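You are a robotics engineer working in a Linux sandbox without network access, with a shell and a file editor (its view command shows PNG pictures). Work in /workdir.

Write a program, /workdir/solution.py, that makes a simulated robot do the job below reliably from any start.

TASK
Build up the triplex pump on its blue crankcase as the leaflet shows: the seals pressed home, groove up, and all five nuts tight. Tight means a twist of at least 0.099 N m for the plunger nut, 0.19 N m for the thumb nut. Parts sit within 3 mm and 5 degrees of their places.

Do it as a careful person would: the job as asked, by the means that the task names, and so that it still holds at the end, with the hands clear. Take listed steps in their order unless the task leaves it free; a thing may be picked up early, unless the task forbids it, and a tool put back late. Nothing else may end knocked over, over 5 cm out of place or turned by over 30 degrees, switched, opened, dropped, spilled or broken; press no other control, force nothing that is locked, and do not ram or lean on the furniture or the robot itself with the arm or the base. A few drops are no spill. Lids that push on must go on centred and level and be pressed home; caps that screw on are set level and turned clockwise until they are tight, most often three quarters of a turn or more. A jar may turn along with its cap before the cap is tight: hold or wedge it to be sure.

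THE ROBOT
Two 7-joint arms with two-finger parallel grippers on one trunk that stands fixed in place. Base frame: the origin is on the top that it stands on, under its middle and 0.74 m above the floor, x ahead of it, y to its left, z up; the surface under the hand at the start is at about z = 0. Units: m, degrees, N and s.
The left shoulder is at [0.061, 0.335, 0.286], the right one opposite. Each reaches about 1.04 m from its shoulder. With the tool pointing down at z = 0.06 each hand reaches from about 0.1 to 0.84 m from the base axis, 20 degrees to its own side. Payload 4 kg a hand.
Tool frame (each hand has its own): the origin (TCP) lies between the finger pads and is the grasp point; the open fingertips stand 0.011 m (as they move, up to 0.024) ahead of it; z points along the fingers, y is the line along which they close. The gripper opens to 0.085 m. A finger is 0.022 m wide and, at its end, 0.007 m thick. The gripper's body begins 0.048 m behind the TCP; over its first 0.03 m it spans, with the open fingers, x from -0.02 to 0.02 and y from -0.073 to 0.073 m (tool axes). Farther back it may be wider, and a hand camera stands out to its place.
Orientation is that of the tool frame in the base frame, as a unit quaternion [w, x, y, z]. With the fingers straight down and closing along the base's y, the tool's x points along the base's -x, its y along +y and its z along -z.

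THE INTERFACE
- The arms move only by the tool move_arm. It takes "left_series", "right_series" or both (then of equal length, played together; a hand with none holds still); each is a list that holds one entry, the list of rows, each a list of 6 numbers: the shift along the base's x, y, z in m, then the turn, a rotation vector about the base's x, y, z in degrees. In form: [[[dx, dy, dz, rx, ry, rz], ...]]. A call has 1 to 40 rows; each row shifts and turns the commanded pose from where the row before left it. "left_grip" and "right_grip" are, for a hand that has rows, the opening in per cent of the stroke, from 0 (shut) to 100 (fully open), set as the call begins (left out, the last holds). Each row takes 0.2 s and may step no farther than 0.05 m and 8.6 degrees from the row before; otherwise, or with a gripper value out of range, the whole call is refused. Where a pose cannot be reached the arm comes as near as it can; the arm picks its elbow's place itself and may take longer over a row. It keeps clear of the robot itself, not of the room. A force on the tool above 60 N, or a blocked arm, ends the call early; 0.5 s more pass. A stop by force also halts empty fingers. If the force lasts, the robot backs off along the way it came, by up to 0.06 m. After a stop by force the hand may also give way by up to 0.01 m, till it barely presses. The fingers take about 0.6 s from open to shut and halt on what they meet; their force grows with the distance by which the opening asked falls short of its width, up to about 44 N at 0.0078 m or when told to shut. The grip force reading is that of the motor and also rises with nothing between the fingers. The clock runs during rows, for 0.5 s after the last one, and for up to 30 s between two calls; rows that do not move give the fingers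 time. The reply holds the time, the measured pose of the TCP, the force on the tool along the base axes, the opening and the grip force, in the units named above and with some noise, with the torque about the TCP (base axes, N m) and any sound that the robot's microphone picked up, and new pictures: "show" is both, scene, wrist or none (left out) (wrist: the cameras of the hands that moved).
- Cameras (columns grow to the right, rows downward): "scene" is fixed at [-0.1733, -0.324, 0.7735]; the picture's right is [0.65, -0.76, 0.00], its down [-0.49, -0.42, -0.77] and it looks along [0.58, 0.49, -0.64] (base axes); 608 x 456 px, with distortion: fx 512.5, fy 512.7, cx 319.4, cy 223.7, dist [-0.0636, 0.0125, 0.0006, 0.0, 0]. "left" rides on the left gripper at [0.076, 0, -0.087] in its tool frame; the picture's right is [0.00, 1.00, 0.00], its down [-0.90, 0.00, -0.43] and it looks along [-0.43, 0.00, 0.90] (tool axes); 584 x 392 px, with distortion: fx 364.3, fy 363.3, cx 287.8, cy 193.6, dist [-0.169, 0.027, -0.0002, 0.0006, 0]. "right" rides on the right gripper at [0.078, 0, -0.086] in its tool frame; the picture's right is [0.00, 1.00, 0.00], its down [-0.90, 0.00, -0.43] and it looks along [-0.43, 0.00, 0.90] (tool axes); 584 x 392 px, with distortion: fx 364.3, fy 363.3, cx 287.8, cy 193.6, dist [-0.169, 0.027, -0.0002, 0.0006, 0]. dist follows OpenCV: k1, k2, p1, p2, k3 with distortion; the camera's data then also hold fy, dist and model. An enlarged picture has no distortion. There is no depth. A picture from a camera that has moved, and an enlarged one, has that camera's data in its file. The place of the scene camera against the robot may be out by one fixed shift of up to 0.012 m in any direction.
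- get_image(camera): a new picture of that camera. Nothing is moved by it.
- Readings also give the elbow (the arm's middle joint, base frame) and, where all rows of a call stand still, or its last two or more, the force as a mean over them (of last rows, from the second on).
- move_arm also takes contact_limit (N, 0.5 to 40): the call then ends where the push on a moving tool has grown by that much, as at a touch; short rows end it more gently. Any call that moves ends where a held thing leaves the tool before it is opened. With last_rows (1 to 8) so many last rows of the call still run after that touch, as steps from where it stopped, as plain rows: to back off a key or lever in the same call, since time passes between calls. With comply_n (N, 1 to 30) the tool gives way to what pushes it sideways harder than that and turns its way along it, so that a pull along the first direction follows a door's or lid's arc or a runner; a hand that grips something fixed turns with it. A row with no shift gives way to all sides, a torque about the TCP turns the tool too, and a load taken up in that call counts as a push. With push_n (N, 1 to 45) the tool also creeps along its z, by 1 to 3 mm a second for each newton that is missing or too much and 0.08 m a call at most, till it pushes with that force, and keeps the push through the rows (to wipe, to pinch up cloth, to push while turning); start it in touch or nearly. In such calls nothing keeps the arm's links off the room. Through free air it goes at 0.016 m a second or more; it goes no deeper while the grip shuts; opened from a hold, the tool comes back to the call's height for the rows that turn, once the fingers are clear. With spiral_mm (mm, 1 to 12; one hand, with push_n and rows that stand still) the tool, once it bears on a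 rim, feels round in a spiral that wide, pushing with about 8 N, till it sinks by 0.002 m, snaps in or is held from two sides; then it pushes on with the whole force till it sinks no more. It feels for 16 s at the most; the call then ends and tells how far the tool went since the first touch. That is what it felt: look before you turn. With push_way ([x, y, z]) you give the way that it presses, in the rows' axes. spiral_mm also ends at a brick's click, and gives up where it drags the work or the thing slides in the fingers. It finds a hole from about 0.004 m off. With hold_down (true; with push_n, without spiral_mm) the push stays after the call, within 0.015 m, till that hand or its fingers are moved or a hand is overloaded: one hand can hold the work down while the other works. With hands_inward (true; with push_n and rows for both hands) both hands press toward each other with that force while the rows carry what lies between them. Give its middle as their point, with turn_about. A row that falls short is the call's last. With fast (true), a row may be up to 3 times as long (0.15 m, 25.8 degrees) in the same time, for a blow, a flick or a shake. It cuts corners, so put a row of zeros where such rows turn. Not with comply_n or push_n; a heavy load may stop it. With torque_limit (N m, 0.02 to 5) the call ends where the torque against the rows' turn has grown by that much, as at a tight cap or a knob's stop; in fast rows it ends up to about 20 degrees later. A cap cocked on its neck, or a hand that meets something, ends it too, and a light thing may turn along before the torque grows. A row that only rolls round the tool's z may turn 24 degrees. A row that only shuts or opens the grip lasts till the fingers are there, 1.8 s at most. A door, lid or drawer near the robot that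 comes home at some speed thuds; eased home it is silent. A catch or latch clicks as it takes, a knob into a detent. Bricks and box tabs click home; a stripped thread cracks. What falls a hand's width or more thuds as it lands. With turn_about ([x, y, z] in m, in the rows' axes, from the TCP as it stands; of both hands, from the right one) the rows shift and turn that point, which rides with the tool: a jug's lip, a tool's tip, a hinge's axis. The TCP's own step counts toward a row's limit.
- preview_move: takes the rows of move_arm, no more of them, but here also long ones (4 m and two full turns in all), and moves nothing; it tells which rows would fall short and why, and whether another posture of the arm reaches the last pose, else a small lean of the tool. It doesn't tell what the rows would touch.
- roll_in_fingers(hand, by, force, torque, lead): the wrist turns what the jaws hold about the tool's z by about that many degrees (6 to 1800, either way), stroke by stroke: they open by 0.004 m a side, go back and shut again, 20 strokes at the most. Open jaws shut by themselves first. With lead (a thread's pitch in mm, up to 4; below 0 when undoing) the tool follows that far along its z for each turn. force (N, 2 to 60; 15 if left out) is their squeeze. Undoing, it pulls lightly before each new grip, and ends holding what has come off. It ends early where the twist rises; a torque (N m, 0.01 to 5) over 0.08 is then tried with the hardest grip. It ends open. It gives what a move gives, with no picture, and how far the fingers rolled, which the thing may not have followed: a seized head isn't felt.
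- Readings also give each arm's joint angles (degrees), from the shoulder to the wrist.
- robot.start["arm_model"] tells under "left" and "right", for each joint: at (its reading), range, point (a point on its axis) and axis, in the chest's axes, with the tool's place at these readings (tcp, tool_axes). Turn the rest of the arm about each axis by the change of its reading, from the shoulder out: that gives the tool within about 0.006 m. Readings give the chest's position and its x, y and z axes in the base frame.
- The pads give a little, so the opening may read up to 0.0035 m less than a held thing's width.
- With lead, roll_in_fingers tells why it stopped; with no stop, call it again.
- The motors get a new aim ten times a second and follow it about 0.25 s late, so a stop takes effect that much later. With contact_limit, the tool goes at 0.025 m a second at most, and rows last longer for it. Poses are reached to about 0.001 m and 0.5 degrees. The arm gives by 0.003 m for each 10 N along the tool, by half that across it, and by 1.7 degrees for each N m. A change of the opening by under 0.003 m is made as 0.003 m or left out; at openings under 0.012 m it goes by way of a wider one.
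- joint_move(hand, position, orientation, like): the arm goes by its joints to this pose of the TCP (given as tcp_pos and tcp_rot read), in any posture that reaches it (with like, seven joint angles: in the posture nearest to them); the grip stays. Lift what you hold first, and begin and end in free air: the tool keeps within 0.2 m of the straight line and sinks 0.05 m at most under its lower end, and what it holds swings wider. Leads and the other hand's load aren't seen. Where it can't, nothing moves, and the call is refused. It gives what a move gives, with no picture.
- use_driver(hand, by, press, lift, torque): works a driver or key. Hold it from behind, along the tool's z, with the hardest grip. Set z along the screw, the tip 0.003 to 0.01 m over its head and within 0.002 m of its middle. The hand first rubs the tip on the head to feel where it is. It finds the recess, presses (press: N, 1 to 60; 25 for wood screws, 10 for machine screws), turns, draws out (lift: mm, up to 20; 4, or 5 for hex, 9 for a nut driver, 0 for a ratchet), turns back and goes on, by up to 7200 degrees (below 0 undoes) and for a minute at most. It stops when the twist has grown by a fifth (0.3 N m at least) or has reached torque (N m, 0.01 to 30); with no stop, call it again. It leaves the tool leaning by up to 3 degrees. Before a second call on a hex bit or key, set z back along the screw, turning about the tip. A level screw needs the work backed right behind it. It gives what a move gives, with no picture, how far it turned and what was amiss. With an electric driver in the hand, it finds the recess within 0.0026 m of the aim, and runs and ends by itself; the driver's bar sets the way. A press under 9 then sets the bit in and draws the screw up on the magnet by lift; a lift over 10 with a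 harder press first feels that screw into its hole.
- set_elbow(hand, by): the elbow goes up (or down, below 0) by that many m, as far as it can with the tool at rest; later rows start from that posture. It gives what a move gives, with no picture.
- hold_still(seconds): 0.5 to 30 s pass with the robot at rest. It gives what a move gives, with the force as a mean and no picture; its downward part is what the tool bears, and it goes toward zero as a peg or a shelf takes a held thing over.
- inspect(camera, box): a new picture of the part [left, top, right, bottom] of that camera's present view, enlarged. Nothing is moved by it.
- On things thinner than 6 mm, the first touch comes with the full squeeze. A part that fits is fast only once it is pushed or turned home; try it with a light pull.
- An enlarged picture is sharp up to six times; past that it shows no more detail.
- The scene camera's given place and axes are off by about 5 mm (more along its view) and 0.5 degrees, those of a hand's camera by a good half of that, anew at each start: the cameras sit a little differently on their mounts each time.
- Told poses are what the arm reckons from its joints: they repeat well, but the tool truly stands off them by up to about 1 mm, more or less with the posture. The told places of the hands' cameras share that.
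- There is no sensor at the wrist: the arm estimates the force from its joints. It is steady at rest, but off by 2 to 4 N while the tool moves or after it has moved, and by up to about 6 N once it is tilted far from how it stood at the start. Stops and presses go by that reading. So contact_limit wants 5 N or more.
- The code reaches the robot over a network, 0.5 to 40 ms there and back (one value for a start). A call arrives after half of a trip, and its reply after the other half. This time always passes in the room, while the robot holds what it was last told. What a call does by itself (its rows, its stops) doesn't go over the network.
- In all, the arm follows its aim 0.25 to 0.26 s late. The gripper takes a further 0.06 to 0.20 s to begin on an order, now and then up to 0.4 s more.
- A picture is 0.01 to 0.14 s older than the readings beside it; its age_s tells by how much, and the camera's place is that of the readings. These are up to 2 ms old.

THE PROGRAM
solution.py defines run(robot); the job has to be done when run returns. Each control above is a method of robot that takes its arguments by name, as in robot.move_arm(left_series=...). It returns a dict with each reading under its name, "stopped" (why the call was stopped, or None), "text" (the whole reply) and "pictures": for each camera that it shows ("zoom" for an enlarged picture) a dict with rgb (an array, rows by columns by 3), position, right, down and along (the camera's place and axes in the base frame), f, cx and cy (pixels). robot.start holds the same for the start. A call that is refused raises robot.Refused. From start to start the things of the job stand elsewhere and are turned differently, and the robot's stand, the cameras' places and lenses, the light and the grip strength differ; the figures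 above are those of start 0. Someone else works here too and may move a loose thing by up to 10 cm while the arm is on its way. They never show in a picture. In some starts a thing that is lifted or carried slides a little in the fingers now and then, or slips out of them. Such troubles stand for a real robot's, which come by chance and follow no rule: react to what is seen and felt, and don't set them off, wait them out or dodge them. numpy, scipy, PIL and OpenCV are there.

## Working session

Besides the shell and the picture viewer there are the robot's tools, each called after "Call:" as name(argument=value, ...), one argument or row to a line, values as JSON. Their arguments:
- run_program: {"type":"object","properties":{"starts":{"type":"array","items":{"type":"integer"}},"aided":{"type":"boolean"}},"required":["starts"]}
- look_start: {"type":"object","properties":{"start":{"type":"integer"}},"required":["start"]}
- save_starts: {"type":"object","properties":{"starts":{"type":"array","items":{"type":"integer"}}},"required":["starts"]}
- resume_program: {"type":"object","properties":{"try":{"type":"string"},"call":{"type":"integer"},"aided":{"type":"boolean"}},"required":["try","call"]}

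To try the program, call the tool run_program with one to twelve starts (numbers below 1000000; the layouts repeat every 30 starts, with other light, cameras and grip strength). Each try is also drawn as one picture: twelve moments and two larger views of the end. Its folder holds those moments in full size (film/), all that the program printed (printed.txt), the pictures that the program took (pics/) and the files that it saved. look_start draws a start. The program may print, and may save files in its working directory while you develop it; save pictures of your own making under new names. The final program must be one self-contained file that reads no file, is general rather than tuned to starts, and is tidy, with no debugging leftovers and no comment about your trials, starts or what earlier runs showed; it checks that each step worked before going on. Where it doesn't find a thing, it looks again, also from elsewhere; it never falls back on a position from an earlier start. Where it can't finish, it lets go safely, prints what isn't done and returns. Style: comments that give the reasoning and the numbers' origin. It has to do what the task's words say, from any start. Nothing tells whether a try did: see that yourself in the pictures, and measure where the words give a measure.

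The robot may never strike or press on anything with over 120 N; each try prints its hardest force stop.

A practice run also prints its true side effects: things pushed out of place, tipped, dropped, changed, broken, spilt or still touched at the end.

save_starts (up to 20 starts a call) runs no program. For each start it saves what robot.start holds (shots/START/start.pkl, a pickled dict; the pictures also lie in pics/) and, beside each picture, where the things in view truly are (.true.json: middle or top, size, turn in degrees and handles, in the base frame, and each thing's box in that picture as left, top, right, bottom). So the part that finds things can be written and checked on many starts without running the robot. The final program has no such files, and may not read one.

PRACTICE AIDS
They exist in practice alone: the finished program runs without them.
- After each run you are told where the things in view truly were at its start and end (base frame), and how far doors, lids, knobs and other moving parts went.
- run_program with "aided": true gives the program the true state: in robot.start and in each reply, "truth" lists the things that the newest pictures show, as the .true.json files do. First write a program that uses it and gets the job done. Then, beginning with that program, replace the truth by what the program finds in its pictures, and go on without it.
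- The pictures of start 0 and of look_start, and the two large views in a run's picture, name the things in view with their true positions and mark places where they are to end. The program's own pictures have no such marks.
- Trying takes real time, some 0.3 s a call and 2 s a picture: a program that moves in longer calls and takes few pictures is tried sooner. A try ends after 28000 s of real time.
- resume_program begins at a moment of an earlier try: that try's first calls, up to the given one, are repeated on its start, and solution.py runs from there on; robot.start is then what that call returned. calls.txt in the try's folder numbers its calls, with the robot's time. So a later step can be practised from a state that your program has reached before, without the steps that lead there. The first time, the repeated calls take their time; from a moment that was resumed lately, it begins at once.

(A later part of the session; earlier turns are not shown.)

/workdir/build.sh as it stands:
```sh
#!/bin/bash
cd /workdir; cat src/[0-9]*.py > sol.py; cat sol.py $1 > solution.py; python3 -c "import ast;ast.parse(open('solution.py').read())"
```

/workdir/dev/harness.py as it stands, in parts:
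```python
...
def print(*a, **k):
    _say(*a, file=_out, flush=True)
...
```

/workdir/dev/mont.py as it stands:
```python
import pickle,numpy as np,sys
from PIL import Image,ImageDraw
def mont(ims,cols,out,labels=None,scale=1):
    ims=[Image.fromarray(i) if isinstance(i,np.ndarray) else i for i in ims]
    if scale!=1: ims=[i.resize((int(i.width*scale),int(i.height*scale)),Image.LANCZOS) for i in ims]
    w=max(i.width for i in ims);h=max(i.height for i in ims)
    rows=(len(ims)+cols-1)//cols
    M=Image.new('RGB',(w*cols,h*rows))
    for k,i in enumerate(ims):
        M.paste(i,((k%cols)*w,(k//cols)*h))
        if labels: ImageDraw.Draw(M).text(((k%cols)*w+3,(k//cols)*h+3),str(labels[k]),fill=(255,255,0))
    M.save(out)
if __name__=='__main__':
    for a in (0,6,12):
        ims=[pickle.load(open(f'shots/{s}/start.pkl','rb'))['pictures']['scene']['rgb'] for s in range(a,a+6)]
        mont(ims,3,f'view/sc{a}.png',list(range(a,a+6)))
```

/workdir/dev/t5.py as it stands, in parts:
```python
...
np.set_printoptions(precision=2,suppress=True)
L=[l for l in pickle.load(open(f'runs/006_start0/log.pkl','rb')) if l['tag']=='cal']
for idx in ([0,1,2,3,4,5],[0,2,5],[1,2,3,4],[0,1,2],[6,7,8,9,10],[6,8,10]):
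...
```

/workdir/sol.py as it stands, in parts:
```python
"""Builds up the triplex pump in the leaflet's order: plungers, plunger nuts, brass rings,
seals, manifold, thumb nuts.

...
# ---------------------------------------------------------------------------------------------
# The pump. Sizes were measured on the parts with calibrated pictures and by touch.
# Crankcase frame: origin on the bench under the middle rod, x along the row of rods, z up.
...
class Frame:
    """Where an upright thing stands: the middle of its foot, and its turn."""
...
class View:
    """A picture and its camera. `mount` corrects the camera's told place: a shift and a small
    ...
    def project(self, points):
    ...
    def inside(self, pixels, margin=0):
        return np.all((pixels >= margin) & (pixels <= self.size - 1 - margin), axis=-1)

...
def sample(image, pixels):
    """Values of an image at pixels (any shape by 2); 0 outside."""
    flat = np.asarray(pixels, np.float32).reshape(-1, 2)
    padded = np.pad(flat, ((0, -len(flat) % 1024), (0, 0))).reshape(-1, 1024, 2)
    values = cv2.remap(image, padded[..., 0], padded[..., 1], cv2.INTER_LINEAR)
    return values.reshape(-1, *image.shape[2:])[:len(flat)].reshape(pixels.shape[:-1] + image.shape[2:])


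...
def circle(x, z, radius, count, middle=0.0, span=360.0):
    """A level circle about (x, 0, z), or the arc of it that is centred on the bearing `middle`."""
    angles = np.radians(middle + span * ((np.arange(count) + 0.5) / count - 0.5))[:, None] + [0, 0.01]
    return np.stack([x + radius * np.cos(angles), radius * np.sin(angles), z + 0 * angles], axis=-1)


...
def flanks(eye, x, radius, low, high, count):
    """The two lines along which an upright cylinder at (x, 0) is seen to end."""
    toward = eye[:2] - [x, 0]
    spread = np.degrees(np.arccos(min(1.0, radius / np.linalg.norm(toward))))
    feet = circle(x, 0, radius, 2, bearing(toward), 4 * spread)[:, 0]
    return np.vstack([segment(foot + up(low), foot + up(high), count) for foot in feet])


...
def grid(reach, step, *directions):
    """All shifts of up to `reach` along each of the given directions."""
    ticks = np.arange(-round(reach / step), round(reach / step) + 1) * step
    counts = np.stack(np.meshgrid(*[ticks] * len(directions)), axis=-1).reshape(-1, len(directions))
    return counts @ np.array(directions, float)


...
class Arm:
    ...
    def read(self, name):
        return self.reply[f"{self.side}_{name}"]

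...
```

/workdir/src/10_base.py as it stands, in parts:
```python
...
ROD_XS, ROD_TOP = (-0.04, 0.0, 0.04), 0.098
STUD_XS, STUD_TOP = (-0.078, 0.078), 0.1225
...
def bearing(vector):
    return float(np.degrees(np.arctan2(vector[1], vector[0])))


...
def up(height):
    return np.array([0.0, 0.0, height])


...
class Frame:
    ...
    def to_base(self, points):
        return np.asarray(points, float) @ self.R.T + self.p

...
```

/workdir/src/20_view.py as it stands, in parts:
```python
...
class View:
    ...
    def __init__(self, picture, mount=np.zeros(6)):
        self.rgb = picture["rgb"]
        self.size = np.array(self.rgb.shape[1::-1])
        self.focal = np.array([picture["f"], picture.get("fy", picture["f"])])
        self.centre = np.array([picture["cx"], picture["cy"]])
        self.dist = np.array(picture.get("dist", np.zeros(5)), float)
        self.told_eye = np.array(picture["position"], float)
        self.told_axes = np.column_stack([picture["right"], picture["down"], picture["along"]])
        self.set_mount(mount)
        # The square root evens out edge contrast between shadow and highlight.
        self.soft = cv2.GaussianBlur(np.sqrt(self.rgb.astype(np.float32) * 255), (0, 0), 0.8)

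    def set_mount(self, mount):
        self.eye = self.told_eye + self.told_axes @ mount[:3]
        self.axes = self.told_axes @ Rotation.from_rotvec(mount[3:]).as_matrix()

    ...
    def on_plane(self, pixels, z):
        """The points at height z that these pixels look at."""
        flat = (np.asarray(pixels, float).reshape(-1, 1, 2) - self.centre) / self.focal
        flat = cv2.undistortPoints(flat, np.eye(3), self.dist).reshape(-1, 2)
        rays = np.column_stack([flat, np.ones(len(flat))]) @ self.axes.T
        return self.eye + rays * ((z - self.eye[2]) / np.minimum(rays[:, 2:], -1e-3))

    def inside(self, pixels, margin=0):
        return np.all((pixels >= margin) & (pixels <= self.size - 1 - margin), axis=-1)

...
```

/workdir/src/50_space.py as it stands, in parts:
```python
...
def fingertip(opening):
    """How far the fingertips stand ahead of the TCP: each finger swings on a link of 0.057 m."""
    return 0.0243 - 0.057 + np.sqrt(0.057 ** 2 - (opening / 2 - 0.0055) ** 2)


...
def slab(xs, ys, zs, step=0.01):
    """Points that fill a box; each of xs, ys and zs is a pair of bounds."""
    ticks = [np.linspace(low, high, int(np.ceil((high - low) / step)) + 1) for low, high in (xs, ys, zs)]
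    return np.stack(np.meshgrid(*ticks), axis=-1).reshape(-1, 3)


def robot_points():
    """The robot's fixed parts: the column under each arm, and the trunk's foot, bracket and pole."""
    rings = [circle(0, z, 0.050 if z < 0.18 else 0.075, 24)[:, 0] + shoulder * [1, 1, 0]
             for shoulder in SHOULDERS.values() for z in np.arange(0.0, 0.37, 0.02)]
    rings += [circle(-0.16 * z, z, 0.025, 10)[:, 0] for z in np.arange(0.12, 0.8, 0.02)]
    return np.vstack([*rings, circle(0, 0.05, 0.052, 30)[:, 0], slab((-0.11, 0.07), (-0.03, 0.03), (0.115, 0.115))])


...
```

```bash
cd /workdir; grep -h -E "real|case|None|SHORT|REFUSED" runs/011*/debug.txt; cat runs/011_start16/debug.txt | cut -c1-170
```

```text
case 0.7370813488960266 [0.3616 0.17   0.    ] 90.1483823314584 [-2.7958  1.3819  5.6637  0.1043  0.4766  1.1178] 0.7980487804878049
real 58 from 07:25:49
case 0.6093880534172058 [0.3599 0.2204 0.    ] 89.90488540842499 [ 3.638  -1.385   4.7659 -2.4405 -5.2515 -3.0844] 0.7678048780487805
real 63 from 07:27:26
case 0.6051931381225586 [ 0.4161 -0.1912 -0.    ] 135.2048906295588 [-1.0631  3.2765 -1.4726 -5.9368 -3.0789 -0.9679] 0.7492682926829268
real 60 from 07:27:27
case 0.6969802379608154 [ 0.3482 -0.1902 -0.    ] 134.83508558125283 [-2.0291  0.3735 -3.2174  4.0545  0.7754  1.0847] 0.8370731707317073
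go [ 151.   -4.    0.  118.   26.   83. -128.] None
real 62 from 07:26:34
case 0.6810507774353027 [0.3099 0.2696 0.    ] 89.96747760669206 [ 3.9208  0.8904  4.079   4.9623  0.078  -0.7282] 0.8043902439024391
go [131.  -9.   0. 115.   3.  83.  18.] None
real 56 from 07:25:52
case 0.6856889724731445 [ 0.3603  0.2203 -0.    ] 89.83182193567828 [-0.6243  2.4046 -0.6278 -0.9764 -2.0557 -0.1927] 0.8463414634146341
real 63 from 07:25:52
case 0.7017497420310974 [ 0.4185 -0.2615 -0.    ] 135.23581013489365 [-3.3875  3.4424 -1.8407  0.3143  4.8356  3.2308] 0.786829268292683
real 69 from 07:25:50
case 0.6951909065246582 [0.3609 0.1689 0.    ] 89.82954287772795 [-0.1531 -1.7829  1.2461 -6.0362 -0.2161  0.0126] 0.8424390243902439
real 63 from 07:27:29
case 0.7510502934455872 [0.3602 0.1696 0.    ] 89.97962536566509 [-1.7331  0.1011  3.8816  1.8361  1.2967  1.2592] 0.8409756097560975
real 57 from 07:27:30
case 0.7309330105781555 [ 0.3605  0.1698 -0.    ] 90.21382040295224 [ 0.4574  0.632  -1.3992  2.9797 -0.6376 -0.3085] 0.8317073170731707
real 58 from 07:26:45
case 0.7598397731781006 [ 0.4179 -0.1913 -0.    ] 135.0000155462089 [-0.6495  1.29   -0.5281  3.0924 -0.6776 -0.0185] 0.8019512195121952
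real 60 from 07:26:48
case 0.6232484579086304 [0.3596 0.1703 0.    ] 90.23575547237313 [-2.2071 -0.5171  0.1062 -2.8818 -3.7581 -0.6712] 0.8360975609756097
real 61 from 07:26:36
   #1 move_ l5 t2.7 p[0.3481 0.0828 0.3799] F[1.9 0.5 0.4] Tz-0.06 w0.0853 q[ 38   9  -3  84   0  87 139] 
   #2 joint l t10.4 p[ 0.1825 -0.0711  0.9865] F[-0.8 -5.9 -2.2] Tz0.27 w0.0853 q[ 70 -15  -1  62  -4  28   3] 
   #3 move_ r2 t11.3 p[ 0.4106 -0.4761  0.3801] F[-0.4  0.4 -0.3] Tz-0.02 w0.0853 q[  25   12   62   85  -11   89 -144] 
   #4 joint r t14.8 p[ 0.34   -0.2318  0.3099] F[ 0.5 -0.2  0.1] Tz0.04 w0.0853 q[  28   -1    8  107    0   74 -139] 
go [  22.    5.    0.  122.   -0.   53. -142.] [1, 1, 3]
   #6 move_ r6 t16.9 p[ 0.3273 -0.2197  0.2068] F[1.1 0.7 1.1] Tz-0.11 w0.0853 q[  28    5    6  122   -1   53 -142] 
go [ 22.  13.   0. 112.  -0.  55. -47.] [1, 12, 1]
   #8 move_ r15 t20.5 p[ 0.3847 -0.2019  0.207 ] F[-1.4  0.5  0.5] Tz-0.1 w0.0853 q[ 18  13  -4 112   1  55 -48] 
go [ 31.  13.   0. 112.  -0.  55.  39.] [1, 12, 1]
   #10 move_ r15 t24.1 p[ 0.3616 -0.1478  0.206 ] F[ 0.5 -0.1  1.1] Tz0.06 w0.0853 q[ 12  14 -23 112   7  55  31] 
go [ 32.   6.   0. 121.  -0.  53. 133.] [1, 12, 1]
   #12 move_ r15 t27.7 p[ 0.3092 -0.1744  0.2063] F[ 1.2  2.4 -0.3] Tz0.09 w0.0853 q[ -5   9 -41 120   7  53 125] 
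case 0.6969802379608154 [ 0.3482 -0.1902 -0.    ] 134.83508558125283 [-2.0291  0.3735 -3.2174  4.0545  0.7754  1.0847] 0.8370731707317073
   #14 set_e r t29.8 p[ 0.3092 -0.1744  0.2063] F[ 1.   2.3 -0.5] Tz0.07 w0.0853 q[ -5   9 -41 120   7  53 125] 
go [-20.  44.   0.  47. -28.  99. 109.] [3, 11, 1]
   #15 move_ r16 t33.6 p[ 0.6303 -0.3881  0.31  ] F[ 0.2  0.8 -0.7] Tz0.05 w0.0853 q[-28  46 -21  46 -14  96 102] 
go [-51.  29.   0.  74. -24.  94. 128.] [1, 7, 1]
   #17 move_ r10 t36.2 p[ 0.4246 -0.5762  0.3101] F[ 0.8  0.1 -0.6] Tz0.11 w0.0853 q[-62  31 -18  74 -17  92 121] 
go [  6.  -6.   0. 112.  -0.  74.   9.] [1, 9, 1]
   #19 move_ r12 t39.4 p[ 0.3163 -0.302   0.3101] F[ 2.2 -0.1  0.5] Tz-0.07 w0.0853 q[-49  -8 -47 111  -6  75  19] 
   #21 set_e r t40.4 p[ 0.3164 -0.302   0.3101] F[ 2.3 -0.2  0.2] Tz-0.05 w0.0853 q[-49  -8 -47 111  -6  75  19] 
go [ 151.   -4.    0.  118.   26.   83. -128.] None
   #23 set_e r t41.3 p[ 0.3164 -0.302   0.3101] F[ 2.1 -0.3  0.3] Tz-0.06 w0.0853 q[-49  -8 -47 111  -6  75  19] 
go [ 90.  -2.   0. 116.  29.  48. -61.] [1, 11, 1]
   #24 move_ r14 t44.6 p[0.1681 0.0538 0.3097] F[ 2.7 -1.  -1.4] Tz0.28 w0.0853 q[-18 -34 -69 114 -35  51   5] 
   #26 set_e r t47.7 p[0.1681 0.0538 0.3099] F[ 0.6 -1.2 -0.2] Tz0.14 w0.0853 q[  2  -3 -82 114  22  45 -53] 
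go [ 55.  -4.   0. 118.  31.  52. -71.] [1, 7, 1]
   #27 move_ r10 t50.2 p[ 0.3637 -0.1198  0.3097] F[ 0.  -0.5 -1.9] Tz0.03 w0.0853 q[-13  -6 -60 117  23  48 -60] 
real 62 from 07:26:34
```

```bash
cd /workdir
cat > dev/data.py <<'EOF'
import sys;sys.path[:0]=['.','dev']
from sol import *
from mont import *
import pickle,glob,re,json,time
np.set_printoptions(precision=4,suppress=True,linewidth=200)
NAMES={'ceramic plunger':'plunger','plunger nut':'plunger nut','brass ring':'brass ring','plunger seal':'seal','thumb nut':'thumb nut','pump manifold':'manifold'}
class Run:
    def __init__(s,d):
        s.d=d=d if d.startswith('runs') else 'runs/'+d;s.log=pickle.load(open(d+'/log.pkl','rb'));txt=open(d+'/debug.txt').read()
        m=re.search(r'^case \S+ \[(.*?)\] (\S+) \[(.*?)\]',txt,re.M)
        s.case=Frame([float(v) for v in m[1].split()],float(m[2]));s.mount=np.array([float(v) for v in m[3].split()])/1000
        files=[f for f in sorted(glob.glob(d+'/pics/*.png')) if '/000_' not in f];s.pics=[];k=0;s.truth={}
        for i,(name,args,o) in enumerate(s.log):
            for t in o.get('truth',[]):
                if t['name'] in NAMES and i<40: s.truth[(NAMES[t['name']],*t['centre'][:2])]=t
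            if i==0: continue
            for c,p in o['pictures'].items():
                s.pics.append((i,c,p,files[k]));k+=1
        s.side=s.pics[0][1]
    def view(s,k):
        i,c,p,f=s.pics[k];return View(dict(p,rgb=np.array(Image.open(f).convert('RGB'))),s.mount)
    def at(s,call):
        return s.view([p[0] for p in s.pics].index(call))
    def views(s): return [s.view(k) for k in range(len(s.pics))]
def runs(*pats): return [Run(d) for p in pats for d in sorted(glob.glob('runs/'+p))]
EOF
cat > dev/t7.py <<'EOF'
from data import *
ims=[]
for r in runs('011*'):
    out=[]
    for v in r.views():
        L=np.log(cv2.GaussianBlur(v.rgb.astype(np.float32),(0,0),1)+3)
        a,b=L[...,1]-L[...,0],L[...,1]-L[...,2];m=(a>.08)&(b>.03)&(L[...,1]>3.8)
        out.append(f"{np.median(a[m]):.2f},{np.median(b[m]):.2f}")
    print(r.d,len(r.truth),*out)
    if len(ims)<12:
      v=r.view(7);L=np.log(cv2.GaussianBlur(v.rgb.astype(np.float32),(0,0),.8)+3)
      a,b=L[...,1]-L[...,0],L[...,1]-L[...,2]
      ims+=[v.rgb,np.dstack([np.clip(a*700+30,0,255),np.clip(b*700+30,0,255),0*a]).astype(np.uint8)]
mont(ims,4,'view/a.png',scale=.8)
EOF
python3 dev/t7.py
```

```text
runs/011_start0 15 0.15,0.16 0.15,0.16 0.15,0.16 0.15,0.16 0.16,0.16 0.15,0.15 0.15,0.15 0.15,0.16 0.16,0.16 0.16,0.17 0.15,0.16
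runs/011_start10 15 0.14,0.21 0.14,0.21 0.14,0.21 0.14,0.22 0.15,0.22 0.14,0.20 0.14,0.21 0.14,0.21 0.15,0.21 0.15,0.22 0.14,0.20
runs/011_start12 15 0.11,0.20 0.11,0.20 0.11,0.20 0.11,0.19 0.11,0.19 0.11,0.20 0.10,0.19 0.11,0.19 0.11,0.20 0.11,0.20 0.11,0.20
runs/011_start16 15 0.18,0.16 0.18,0.16 0.18,0.16 0.18,0.15 0.18,0.15 0.18,0.15 0.18,0.15 0.17,0.15 0.17,0.15 0.18,0.16 0.18,0.15
runs/011_start2 15 0.16,0.19 0.15,0.18 0.15,0.19 0.15,0.19 0.16,0.19 0.15,0.18 0.15,0.18 0.15,0.18 0.16,0.19 0.16,0.20 0.16,0.19
runs/011_start3 15 0.17,0.17 0.17,0.17 0.17,0.18 0.17,0.18 0.18,0.18 0.16,0.17 0.17,0.17 0.17,0.17 0.17,0.18 0.18,0.19 0.17,0.17
runs/011_start4 15 0.16,0.13 0.16,0.13 0.16,0.13 0.15,0.13 0.16,0.13 0.16,0.13 0.15,0.13 0.16,0.13 0.15,0.13 0.16,0.13 0.15,0.12
runs/011_start5 15 0.20,0.18 0.20,0.18 0.19,0.18 0.19,0.18 0.19,0.18 0.19,0.18 0.19,0.18 0.19,0.18 0.19,0.18 0.19,0.18 0.19,0.17
runs/011_start6 15 0.15,0.14 0.15,0.14 0.14,0.14 0.14,0.13 0.14,0.13 0.14,0.13 0.14,0.13 0.14,0.14 0.15,0.14 0.14,0.14 0.14,0.14
runs/011_start7 15 0.21,0.11 0.21,0.12 0.20,0.11 0.20,0.11 0.20,0.11 0.20,0.11 0.20,0.11 0.20,0.11 0.21,0.11 0.21,0.11 0.20,0.10
runs/011_start8 15 0.19,0.12 0.19,0.12 0.19,0.12 0.18,0.11 0.19,0.11 0.19,0.12 0.18,0.11 0.18,0.11 0.19,0.12 0.19,0.13 0.19,0.12
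runs/011_start9 15 0.09,0.21 0.09,0.21 0.09,0.21 0.09,0.21 0.09,0.22 0.09,0.21 0.09,0.21 0.09,0.21 0.10,0.21 0.09,0.22 0.09,0.21
```

View /workdir/view/a.png

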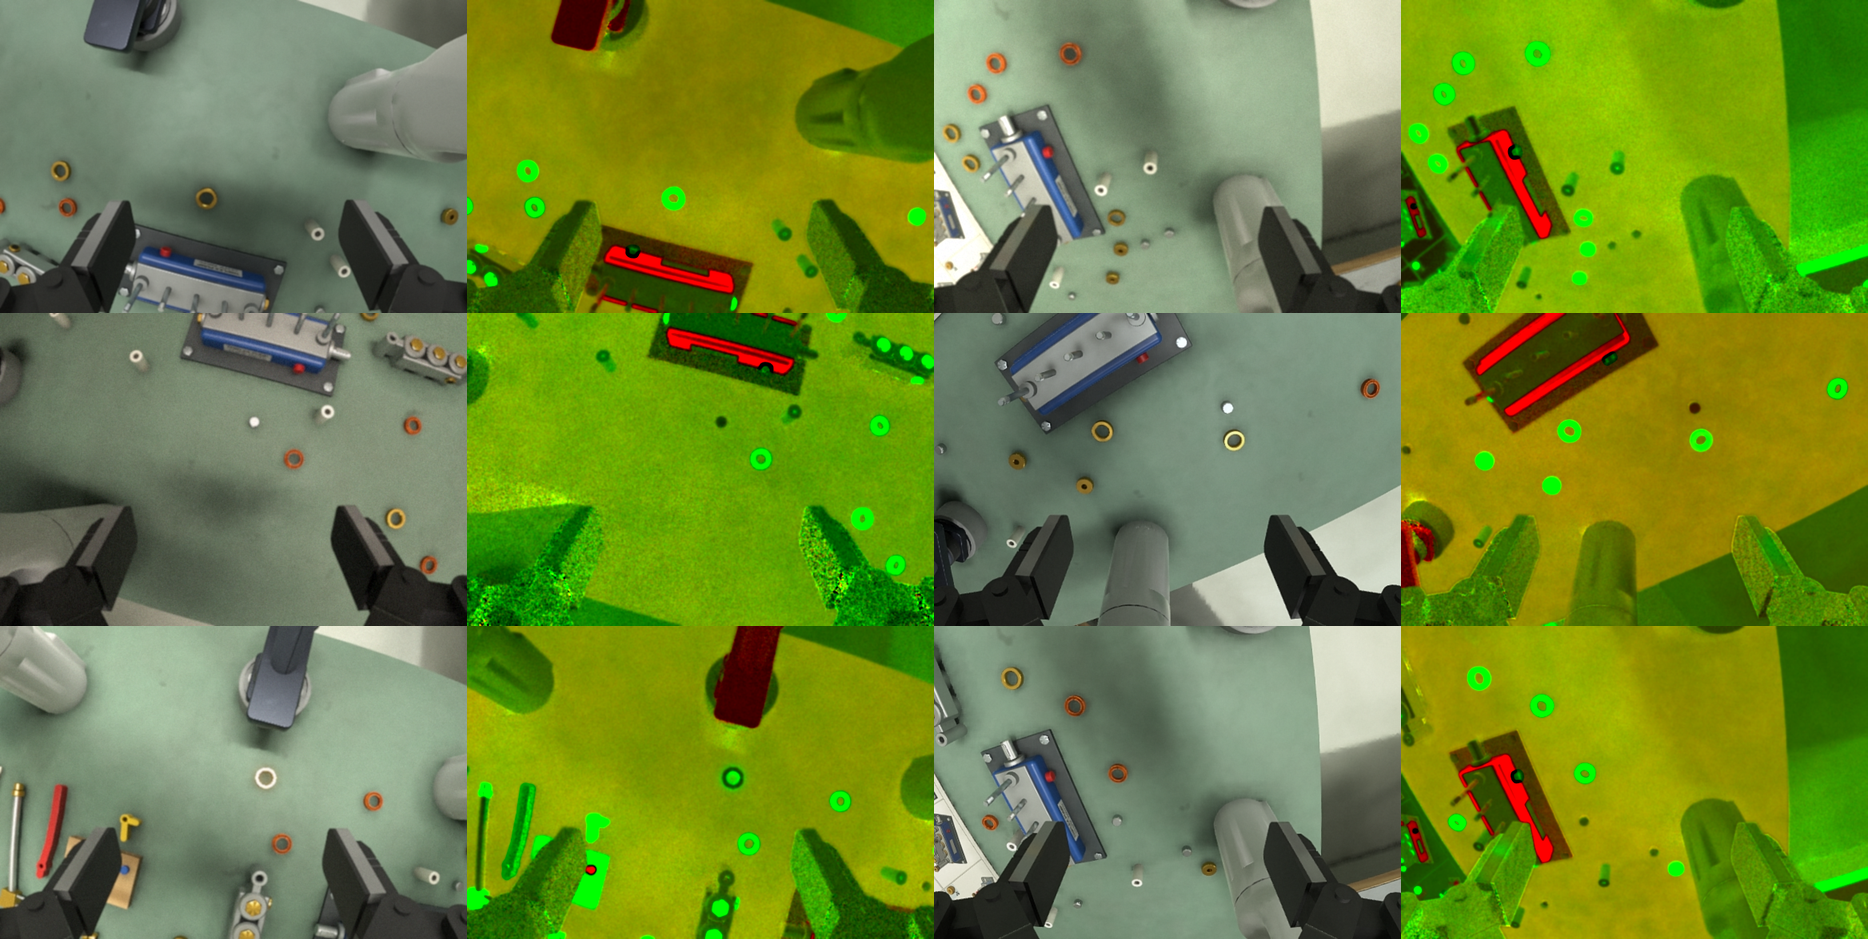

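```bash
cd /workdir && cat > dev/t8.py <<'EOF'
from data import *
import collections
K={'plunger':(.009,.04,.0055),'plunger nut':(.007,.013,0),'brass ring':(.015,.01,.0105),'seal':(.014,.009,.0095),'thumb nut':(.013,.014,.005)}
S=collections.defaultdict(list);crops=collections.defaultdict(list)
for r in runs('011*'):
    for v in r.views():
        L=np.log(cv2.GaussianBlur(v.rgb.astype(np.float32),(0,0),.7)+3)
        a,b=L[...,1]-L[...,0],L[...,1]-L[...,2];m=(a+b>.22)&(a>0)&(b>0)&(L[...,1]>3.8)
        T=np.dstack([a-np.median(a[m]),b-np.median(b[m]),L[...,1]])
        for (k,x,y),t in r.truth.items():
            if k=='manifold':continue
            R,h,rb=K[k];f=Frame([x,y,0]);c=v.project(f.to_base([0,0,h]))
            if not v.inside(c,25) or (c[1]>225 and abs(c[0]-290)>90):continue
            P=lambda rr,z:sample(T,v.project(f.to_base(circle(0,z,rr,16)[:,0])))
            top=P((R+rb)/2,h).mean(0);hole=P(.001,h).mean(0);ar=np.median(P(R+.012,0),0)
            S[k].append([*top[:2],top[2]-ar[2],*hole[:2],hole[2]-top[2]])
            crops[k].append(cv2.resize(v.rgb[int(c[1])-24:int(c[1])+24,int(c[0])-24:int(c[0])+24],None,fx=2,fy=2,interpolation=cv2.INTER_CUBIC))
for k,s in S.items():
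    print(k,len(s));print(np.percentile(s,[1,5,50,95,99],axis=0).round(2))
rng=np.random.default_rng(0)
mont([crops[k][i] for k in K for i in rng.choice(len(crops[k]),36,replace=False)],18,'view/a.png')
EOF
python3 dev/t8.py
```

```text
brass ring 149
[[-0.37 -0.1  -0.3  -0.18 -0.04 -1.16]
 [-0.37  0.01 -0.18 -0.13 -0.03 -1.02]
 [-0.31  0.51  0.12 -0.04 -0.01 -0.63]
 [-0.17  0.68  0.6  -0.01  0.29 -0.32]
 [-0.13  0.75  0.68  0.01  0.62 -0.22]]
seal 153
[[-1.01  0.3  -0.81 -0.38 -0.04 -0.41]
 [-0.97  0.36 -0.73 -0.19 -0.03 -0.27]
 [-0.8   0.62 -0.57 -0.05 -0.01  0.08]
 [-0.65  1.15 -0.43 -0.02  0.04  0.3 ]
 [-0.59  1.34 -0.39 -0.02  0.12  0.38]]
plunger nut 149
[[-0.19 -0.2  -0.08 -0.19 -0.2  -0.02]
 [-0.18 -0.18 -0.02 -0.18 -0.18 -0.01]
 [-0.15 -0.12  0.4  -0.15 -0.12  0.  ]
 [-0.12 -0.07  0.7  -0.12 -0.08  0.04]
 [-0.1  -0.07  0.76 -0.1  -0.07  0.07]]
plunger 124
[[-0.18 -0.18  0.31 -0.24 -0.06 -2.8 ]
 [-0.18 -0.15  0.36 -0.21 -0.05 -1.61]
 [-0.16 -0.09  0.55 -0.18  0.   -1.17]
 [-0.13 -0.06  0.72 -0.11  0.09 -0.83]
 [-0.11 -0.05  0.95 -0.07  0.11 -0.6 ]]
thumb nut 84
[[-0.42 -0.18 -0.5  -0.58  0.15 -1.99]
 [-0.4  -0.12 -0.45 -0.56  0.23 -1.81]
 [-0.37  0.72  0.07 -0.41  1.32 -1.08]
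 [-0.16  0.87  0.67 -0.22  1.77 -0.64]
 [-0.12  0.93  0.72 -0.16  1.93 -0.47]]
```

View /workdir/view/a.png

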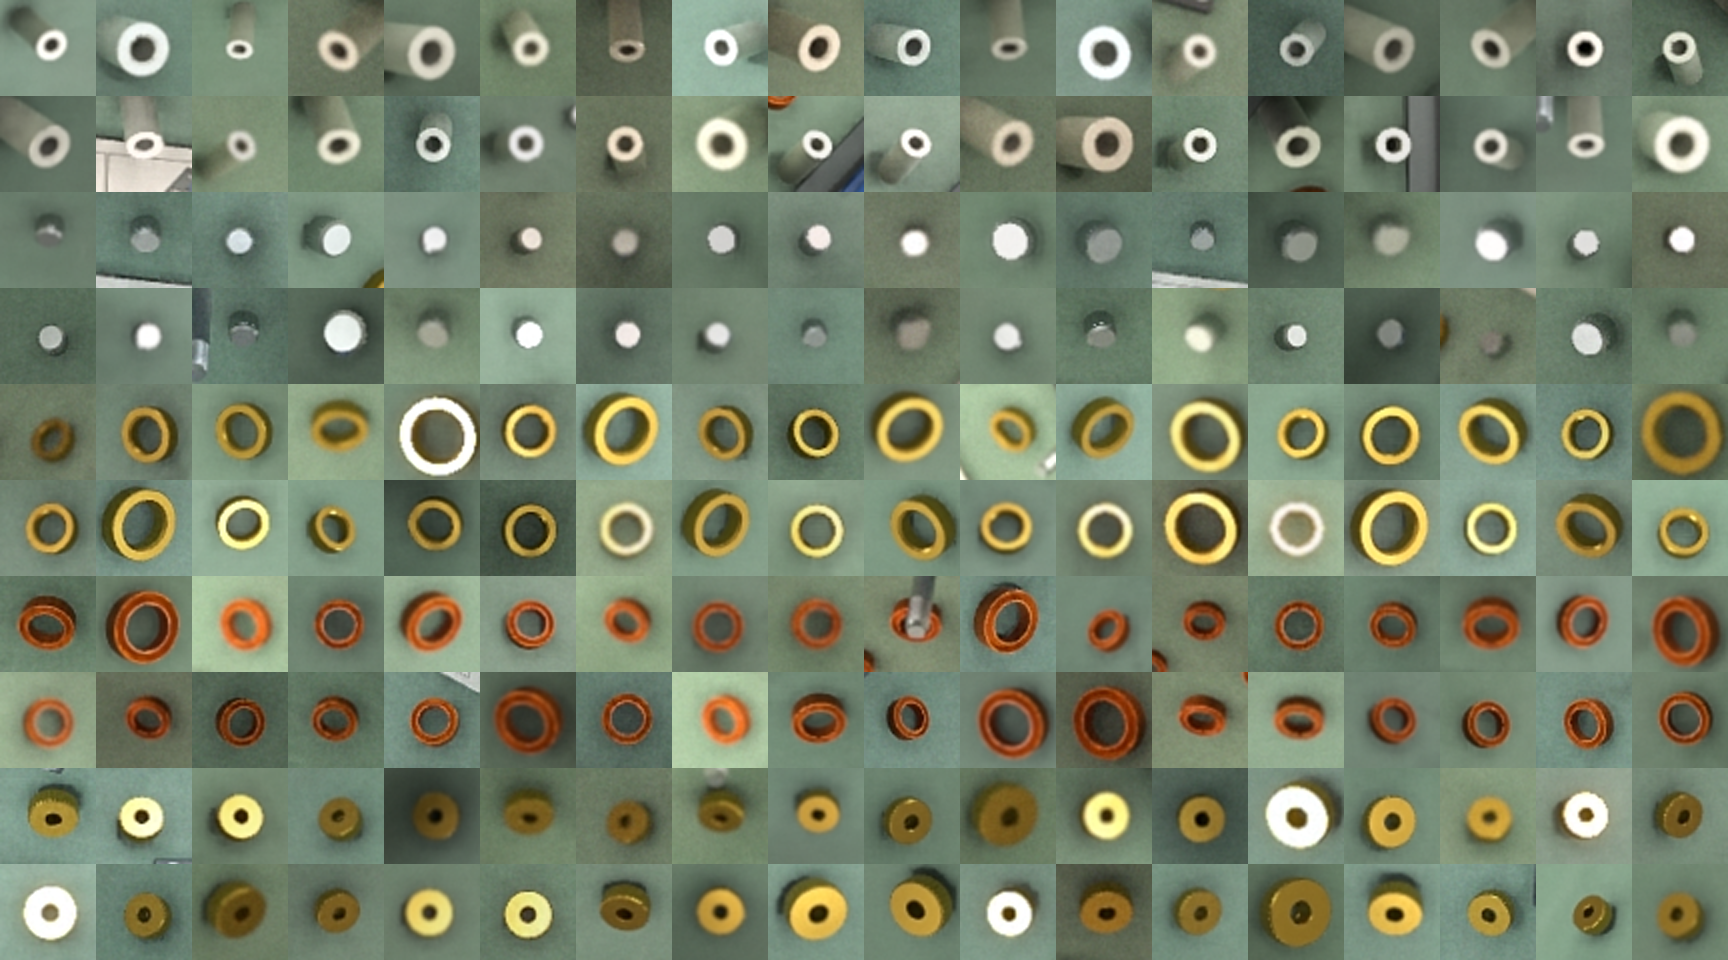

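```bash
cd /workdir && cat > src/40_parts.py <<'EOF'


# ---------------------------------------------------------------------------------------------
# Finding the parts

# `bore` is the radius of the opening in the top face, `face` that of the face itself.
Kind = namedtuple("Kind", "name colour radius height face bore")
PLUNGER = Kind("plunger", "pale", 0.009, 0.040, 0.009, 0.0053)
PLUNGER_NUT = Kind("plunger nut", "pale", 0.008, 0.013, 0.0062, 0.0)
RING = Kind("brass ring", "brass", 0.015, 0.010, 0.0145, 0.0105)
SEAL = Kind("seal", "orange", 0.014, 0.009, 0.014, 0.0090)
THUMB_NUT = Kind("thumb nut", "brass", 0.013, 0.014, 0.0123, 0.0045)
MANIFOLD = Kind("manifold", "pale", 0.021, 0.056, 0.019, 0.011)
ROUND_KINDS = (PLUNGER, PLUNGER_NUT, RING, SEAL, THUMB_NUT)
EAR_RADIUS, EAR_BORE, EAR_TOP = 0.010, 0.0048, 0.0507     # the manifold's tubes for the studs

Part = namedtuple("Part", "kind frame score")


def ramp(values, low, high):
    return np.clip((values - low) / (high - low), 0, 1)


class Materials:
    """How far each pixel of a view is bench, pale (steel, ceramic), brass or orange. Ratios of
    colours do not change in shadow, and taking them against the bench's own removes the cast."""

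    def __init__(self, view):
        rgb = cv2.GaussianBlur(view.rgb.astype(np.float32), (0, 0), 0.8)
        red, self.light, blue = np.log(rgb + 3).transpose(2, 0, 1)
        to_red, to_blue = self.light - red, self.light - blue
        green = (to_red > 0) & (to_blue > 0) & (to_red + to_blue > 0.22) & (np.abs(to_red - to_blue) < 0.25)
        green &= ~view.hidden & (rgb[..., 1] > 40)
        for ratio in (to_red, to_blue):
            ratio -= np.median(ratio[green]) if green.any() else 0.17
        glare = ramp(rgb[..., :2].min(axis=-1), 225, 245)   # polished brass can mirror the lamp
        foreign = ramp(np.hypot(to_red, to_blue), 0.06, 0.14) * ~view.hidden
        yellow = ramp(to_blue, 0.12, 0.3)
        self.foreign, self.bench = foreign, (1 - foreign) * ~view.hidden
        self.orange = foreign * ramp(-to_red, 0.42, 0.58)
        self.brass = (foreign - self.orange) * np.maximum(yellow, glare)
        self.pale = (foreign - self.orange) * (1 - yellow)


def rim(view, foot, radius, height, count):
    """Points round the silhouette of an upright cylinder: they lie on its foot on the side
    toward the camera, and on its top on the other."""
    toward = bearing(view.eye - foot)
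    near, far = circle(0, 0, radius, count // 2, toward, 180), circle(0, height, radius, count // 2, toward + 180, 180)
    sides = flanks(view.eye - foot, 0, radius, 0, height, 1 + int(height / 0.012))
    return np.vstack([near, far, sides]) + foot


def match_round(view, materials, kind, foot):
    """Score (0 to 1) and best place near `foot` for a part standing there. Its top must have its
    colour, an even light and, if it has one, a hole; all round it there must be bench."""
    shifts = grid(0.008, 0.0016, (1, 0, 0), (0, 1, 0))

    def at(image, points):
        return sample(image, view.project(points + shifts[:, None]))

    inner, outer = (kind.bore + 0.0012, kind.face - 0.0012) if kind.bore else (0.002, kind.face - 0.001)
    top = foot + np.vstack([circle(0, kind.height, radius, 12)[:, 0] for radius in (inner, outer)])
    hole = foot + circle(0, kind.height, 0.6 * kind.bore, 8)[:, 0]
    around = rim(view, foot, kind.radius + 0.004, kind.height, 20)[:, 0]
    light = at(materials.light, top)
    score = at(getattr(materials, kind.colour), top).mean(axis=1) ** 2 * at(materials.bench, around).mean(axis=1) ** 2
    score *= np.exp(-light.std(axis=1))
    if kind is SEAL:
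        score *= 1 - 0.6 * at(materials.orange, hole).mean(axis=1)
    elif kind.bore:
        score *= ramp(light.mean(axis=1) - at(materials.light, hole).max(axis=1), -0.15, 0.3)
    else:
        score *= ramp(light.mean(axis=1) - at(materials.light, around).mean(axis=1), -0.5, -0.15)
        score *= 1 - 0.8 * at(materials.pale * 0 + materials.foreign, foot + circle(0, kind.height, 0.0095, 12, bearing(foot - view.eye), 200)[:, 0]).mean(axis=1)
    return Part(kind, Frame(foot + shifts[score.argmax()]), float(score.max()))


def match_manifold(view, materials, foot):
    """As match_round, for a manifold whose middle plug is near `foot`: three brass plugs in
    grey heads, a grey ear at each end, and bench beyond those."""
    shifts, best = grid(0.006, 0.003, (1, 0, 0), (0, 1, 0)), Part(MANIFOLD, Frame(foot), 0.0)
    plugs = np.array([circle(x, MANIFOLD.height, 0.006, 8)[:, 0] for x in ROD_XS])
    heads = np.array([circle(x, EAR_TOP, 0.0155, 8)[:, 0] for x in ROD_XS]
                     + [circle(x, EAR_TOP, 0.007, 8)[:, 0] for x in STUD_XS])
    beyond = np.array([circle(x, EAR_TOP, 0.02, 8, bearing([x, 0]), 200)[:, 0] for x in STUD_XS])
    for yaw in range(0, 180, 4):
        def share(image, points):
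            return sample(image, view.project(Frame(foot, yaw).to_base(points) + shifts[:, None, None])).mean(axis=2)

        score = (share(materials.brass, plugs).min(axis=1) * share(materials.pale, heads).min(axis=1)
                 * ramp(share(materials.bench, beyond).mean(axis=1), 0.05, 0.4))
        if score.max() > best.score:
            best = Part(MANIFOLD, Frame(foot + shifts[score.argmax()], yaw), float(score.max()))
    return best


def spots(image, size):
    """Pixels at the middles of blobs about `size` pixels across."""
    blobs = cv2.GaussianBlur(image, (0, 0), size / 3) - cv2.GaussianBlur(image, (0, 0), size)
    rows, columns = np.nonzero((blobs >= cv2.dilate(blobs, np.ones((7, 7)))) & (blobs > 0.08))
    return np.column_stack([columns, rows])


def find_parts(view, materials):
    """All the parts that a view shows standing free on the bench."""
    scale = view.scale(view.on_plane(view.centre, 0.01)[0])
    found = []
    for kind in ROUND_KINDS:
        for pixel in spots(getattr(materials, kind.colour), 2.2 * kind.radius * scale):
            top = view.on_plane(pixel, kind.height)[0]
            if np.linalg.norm(top - view.eye) < 0.65:
                found.append(match_round(view, materials, kind, top * [1, 1, 0]))
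    plugs = spots(materials.brass, 0.024 * scale)
    plugs = view.on_plane(plugs, MANIFOLD.height) if len(plugs) else []
    for plug in plugs:
        if np.sum(np.abs(np.linalg.norm(plugs - plug, axis=1) - 0.04) < 0.008) >= 2:
            found.append(match_manifold(view, materials, plug * [1, 1, 0]))
    parts = []
    for part in sorted(found, key=lambda part: -part.score):
        top = view.project(part.frame.p + up(part.kind.height))
        if part.score > 0.1 and all(np.linalg.norm(view.project(other.frame.p + up(other.kind.height)) - top)
                                    > 0.016 * scale for other in parts):
            parts.append(part)
    return parts
EOF
python3 - <<'EOF'
p='src/20_view.py';s=open(p).read()
s=s.replace('''        self.set_mount(mount)
        # The''','''        self.set_mount(mount)
        self.hidden = np.zeros(self.rgb.shape[:2], bool)
        # The''')
s=s.replace('''    def inside(self''','''    def hide(self, points):
        """Marks the convex body with these corners as being in the way."""
        hull = cv2.convexHull(np.clip(self.project(points), -4000, 4000).astype(np.int32))
        self.hidden |= cv2.fillConvexPoly(np.zeros(self.hidden.shape, np.uint8), hull, 1) > 0

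    def inside(self''')
open(p,'w').write(s)
p='src/50_space.py';s=open(p).read()
s=s.replace('''def robot_points''','''def hide_hand(view, position, axes, opening):
    """Marks the fingers and their links in a picture from the hand's own camera."""
    half, tip = opening / 2 - 0.002, fingertip(opening) + 0.002
    for side in (-1, 1):
        for width, thickness, front in ((0.013, 0.017, tip), (0.020, 0.045, tip - 0.040)):
            corners = slab((-width, width), (half, half + thickness), (-0.045, front))
            view.hide(position + (corners * [1, side, 1]) @ axes.T)
    view.hide(position + slab((-0.02, 0.02), (-0.05, 0.05), (-0.05, -0.035)) @ axes.T)


def robot_points''')
open(p,'w').write(s)
p='dev/data.py';s=open(p).read()
s=s.replace("i,c,p,f=s.pics[k];return View(dict(p,rgb=np.array(Image.open(f).convert('RGB'))),s.mount)","""i,c,p,f=s.pics[k];v=View(dict(p,rgb=np.array(Image.open(f).convert('RGB'))),s.mount);v.call=i
        o=[o for n,a,o in s.log[:i+1] if s.side+'_tcp_pos' in o][-1];q=o[s.side+'_tcp_rot']
        v.tcp=np.array(o[s.side+'_tcp_pos']);v.R=Rotation.from_quat([*q[1:],q[0]]).as_matrix();v.w=o[s.side+'_width'];v.zoom=c=='zoom'
        if c!='zoom':hide_hand(v,v.tcp,v.R,v.w)
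        return v""")
open(p,'w').write(s)
EOF
cat > dev/t9.py <<'EOF'
from data import *
import collections
TP=collections.defaultdict(list);FP=[];ims=[];labs=[];best=[];t0=time.time();n=0
for r in runs(*sys.argv[1:]):
    B={k:[] for k in r.truth}
    for k,v in enumerate(r.views()):
        if v.call>40 or v.zoom: break
        M=Materials(v);n+=1
        for p in find_parts(v,M):
            d,key=min((np.hypot(x-p.frame.p[0],y-p.frame.p[1]),(kk,x,y)) for kk,x,y in r.truth)
            if d<.012 and key[0]==p.kind.name: TP[key[0]].append((p.score,d*1000));B[key].append(p.score)
            else:
                c=v.project(p.frame.p+up(p.kind.height)).astype(int);im=np.pad(v.rgb,((40,40),(40,40),(0,0)))[max(c[1],0):c[1]+80,max(c[0],0):c[0]+80]
                FP.append((p.score,f"{p.kind.name[-9:]} {p.score:.2f} {r.d[-2:]}/{k}",im))
    best+=[(round(max(s,default=0),2),len(s),k[0],r.d[5:]) for k,s in B.items()]
print('per view',(time.time()-t0)/n)
for k,s in TP.items():print(k,len(s),np.percentile(s,[2,10,50,90,100],axis=0).T.round(2).tolist())
print(sorted(best)[:12]);FP.sort(key=lambda f:-f[0]);print(len(FP))
if FP:mont([cv2.resize(f[2],None,fx=2,fy=2) for f in FP[:44]],11,'view/a.png',[f[1] for f in FP])
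EOF
./build.sh dev/harness.py; python3 dev/t9.py '011*'
```

```text
per view 0.2217664411573699
brass ring 152 [[0.16, 0.39, 0.91, 0.95, 0.97], [0.51, 0.72, 1.69, 2.84, 6.46]]
plunger nut 186 [[0.25, 0.68, 0.95, 0.97, 0.99], [0.27, 0.61, 1.7, 3.14, 7.75]]
seal 171 [[0.19, 0.51, 0.77, 0.87, 0.92], [0.18, 0.48, 1.4, 2.51, 4.9]]
plunger 140 [[0.29, 0.57, 0.95, 0.97, 0.99], [0.28, 0.48, 1.08, 2.27, 3.4]]
manifold 20 [[0.22, 0.29, 0.75, 0.99, 1.0], [0.64, 0.75, 1.78, 4.08, 4.91]]
thumb nut 92 [[0.16, 0.35, 0.91, 0.95, 0.96], [0.24, 0.51, 1.52, 2.88, 3.85]]
[(0, 0, 'brass ring', '011_start12'), (0, 0, 'brass ring', '011_start7'), (0, 0, 'manifold', '011_start9'), (0, 0, 'plunger', '011_start16'), (0, 0, 'plunger', '011_start16'), (0.28, 1, 'manifold', '011_start0'), (0.35, 1, 'thumb nut', '011_start3'), (0.45, 1, 'brass ring', '011_start2'), (0.5, 1, 'manifold', '011_start7'), (0.52, 1, 'brass ring', '011_start3'), (0.57, 7, 'plunger', '011_start3'), (0.61, 2, 'manifold', '011_start12')]
1202
```

View /workdir/view/a.png

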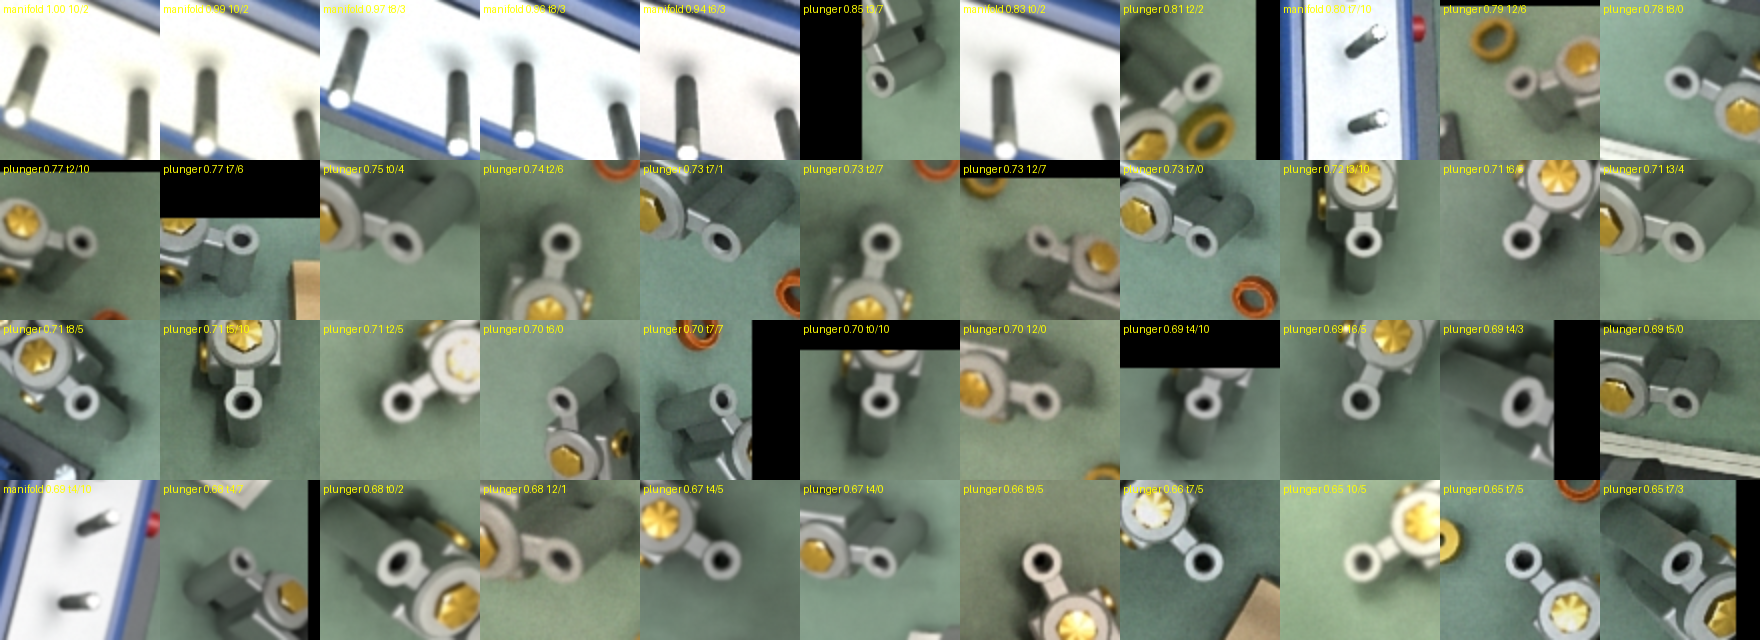

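```bash
cd /workdir && cat > dev/t10.py <<'EOF'
from data import *
ims=[]
for d in ('011_start9','011_start7','011_start12','011_start0'):
    r=Run(d)
    for k in (5,6,10):
        v=r.view(k);im=v.rgb.copy();im[v.hidden]=im[v.hidden]*.7+[60,0,0]
        for p in find_parts(v,Materials(v)):
            c=v.project(p.frame.p+up(p.kind.height)).astype(int)
            if p.score>.2:cv2.putText(im,f"{p.kind.name[:2]}{p.kind.name[-1]}{p.score:.2f}",tuple(c+[10,0]),0,.4,(255,255,0))
        ims.append(im)
mont(ims,3,'view/a.png')
EOF
python3 dev/t10.py
```

```text
(no output)
```

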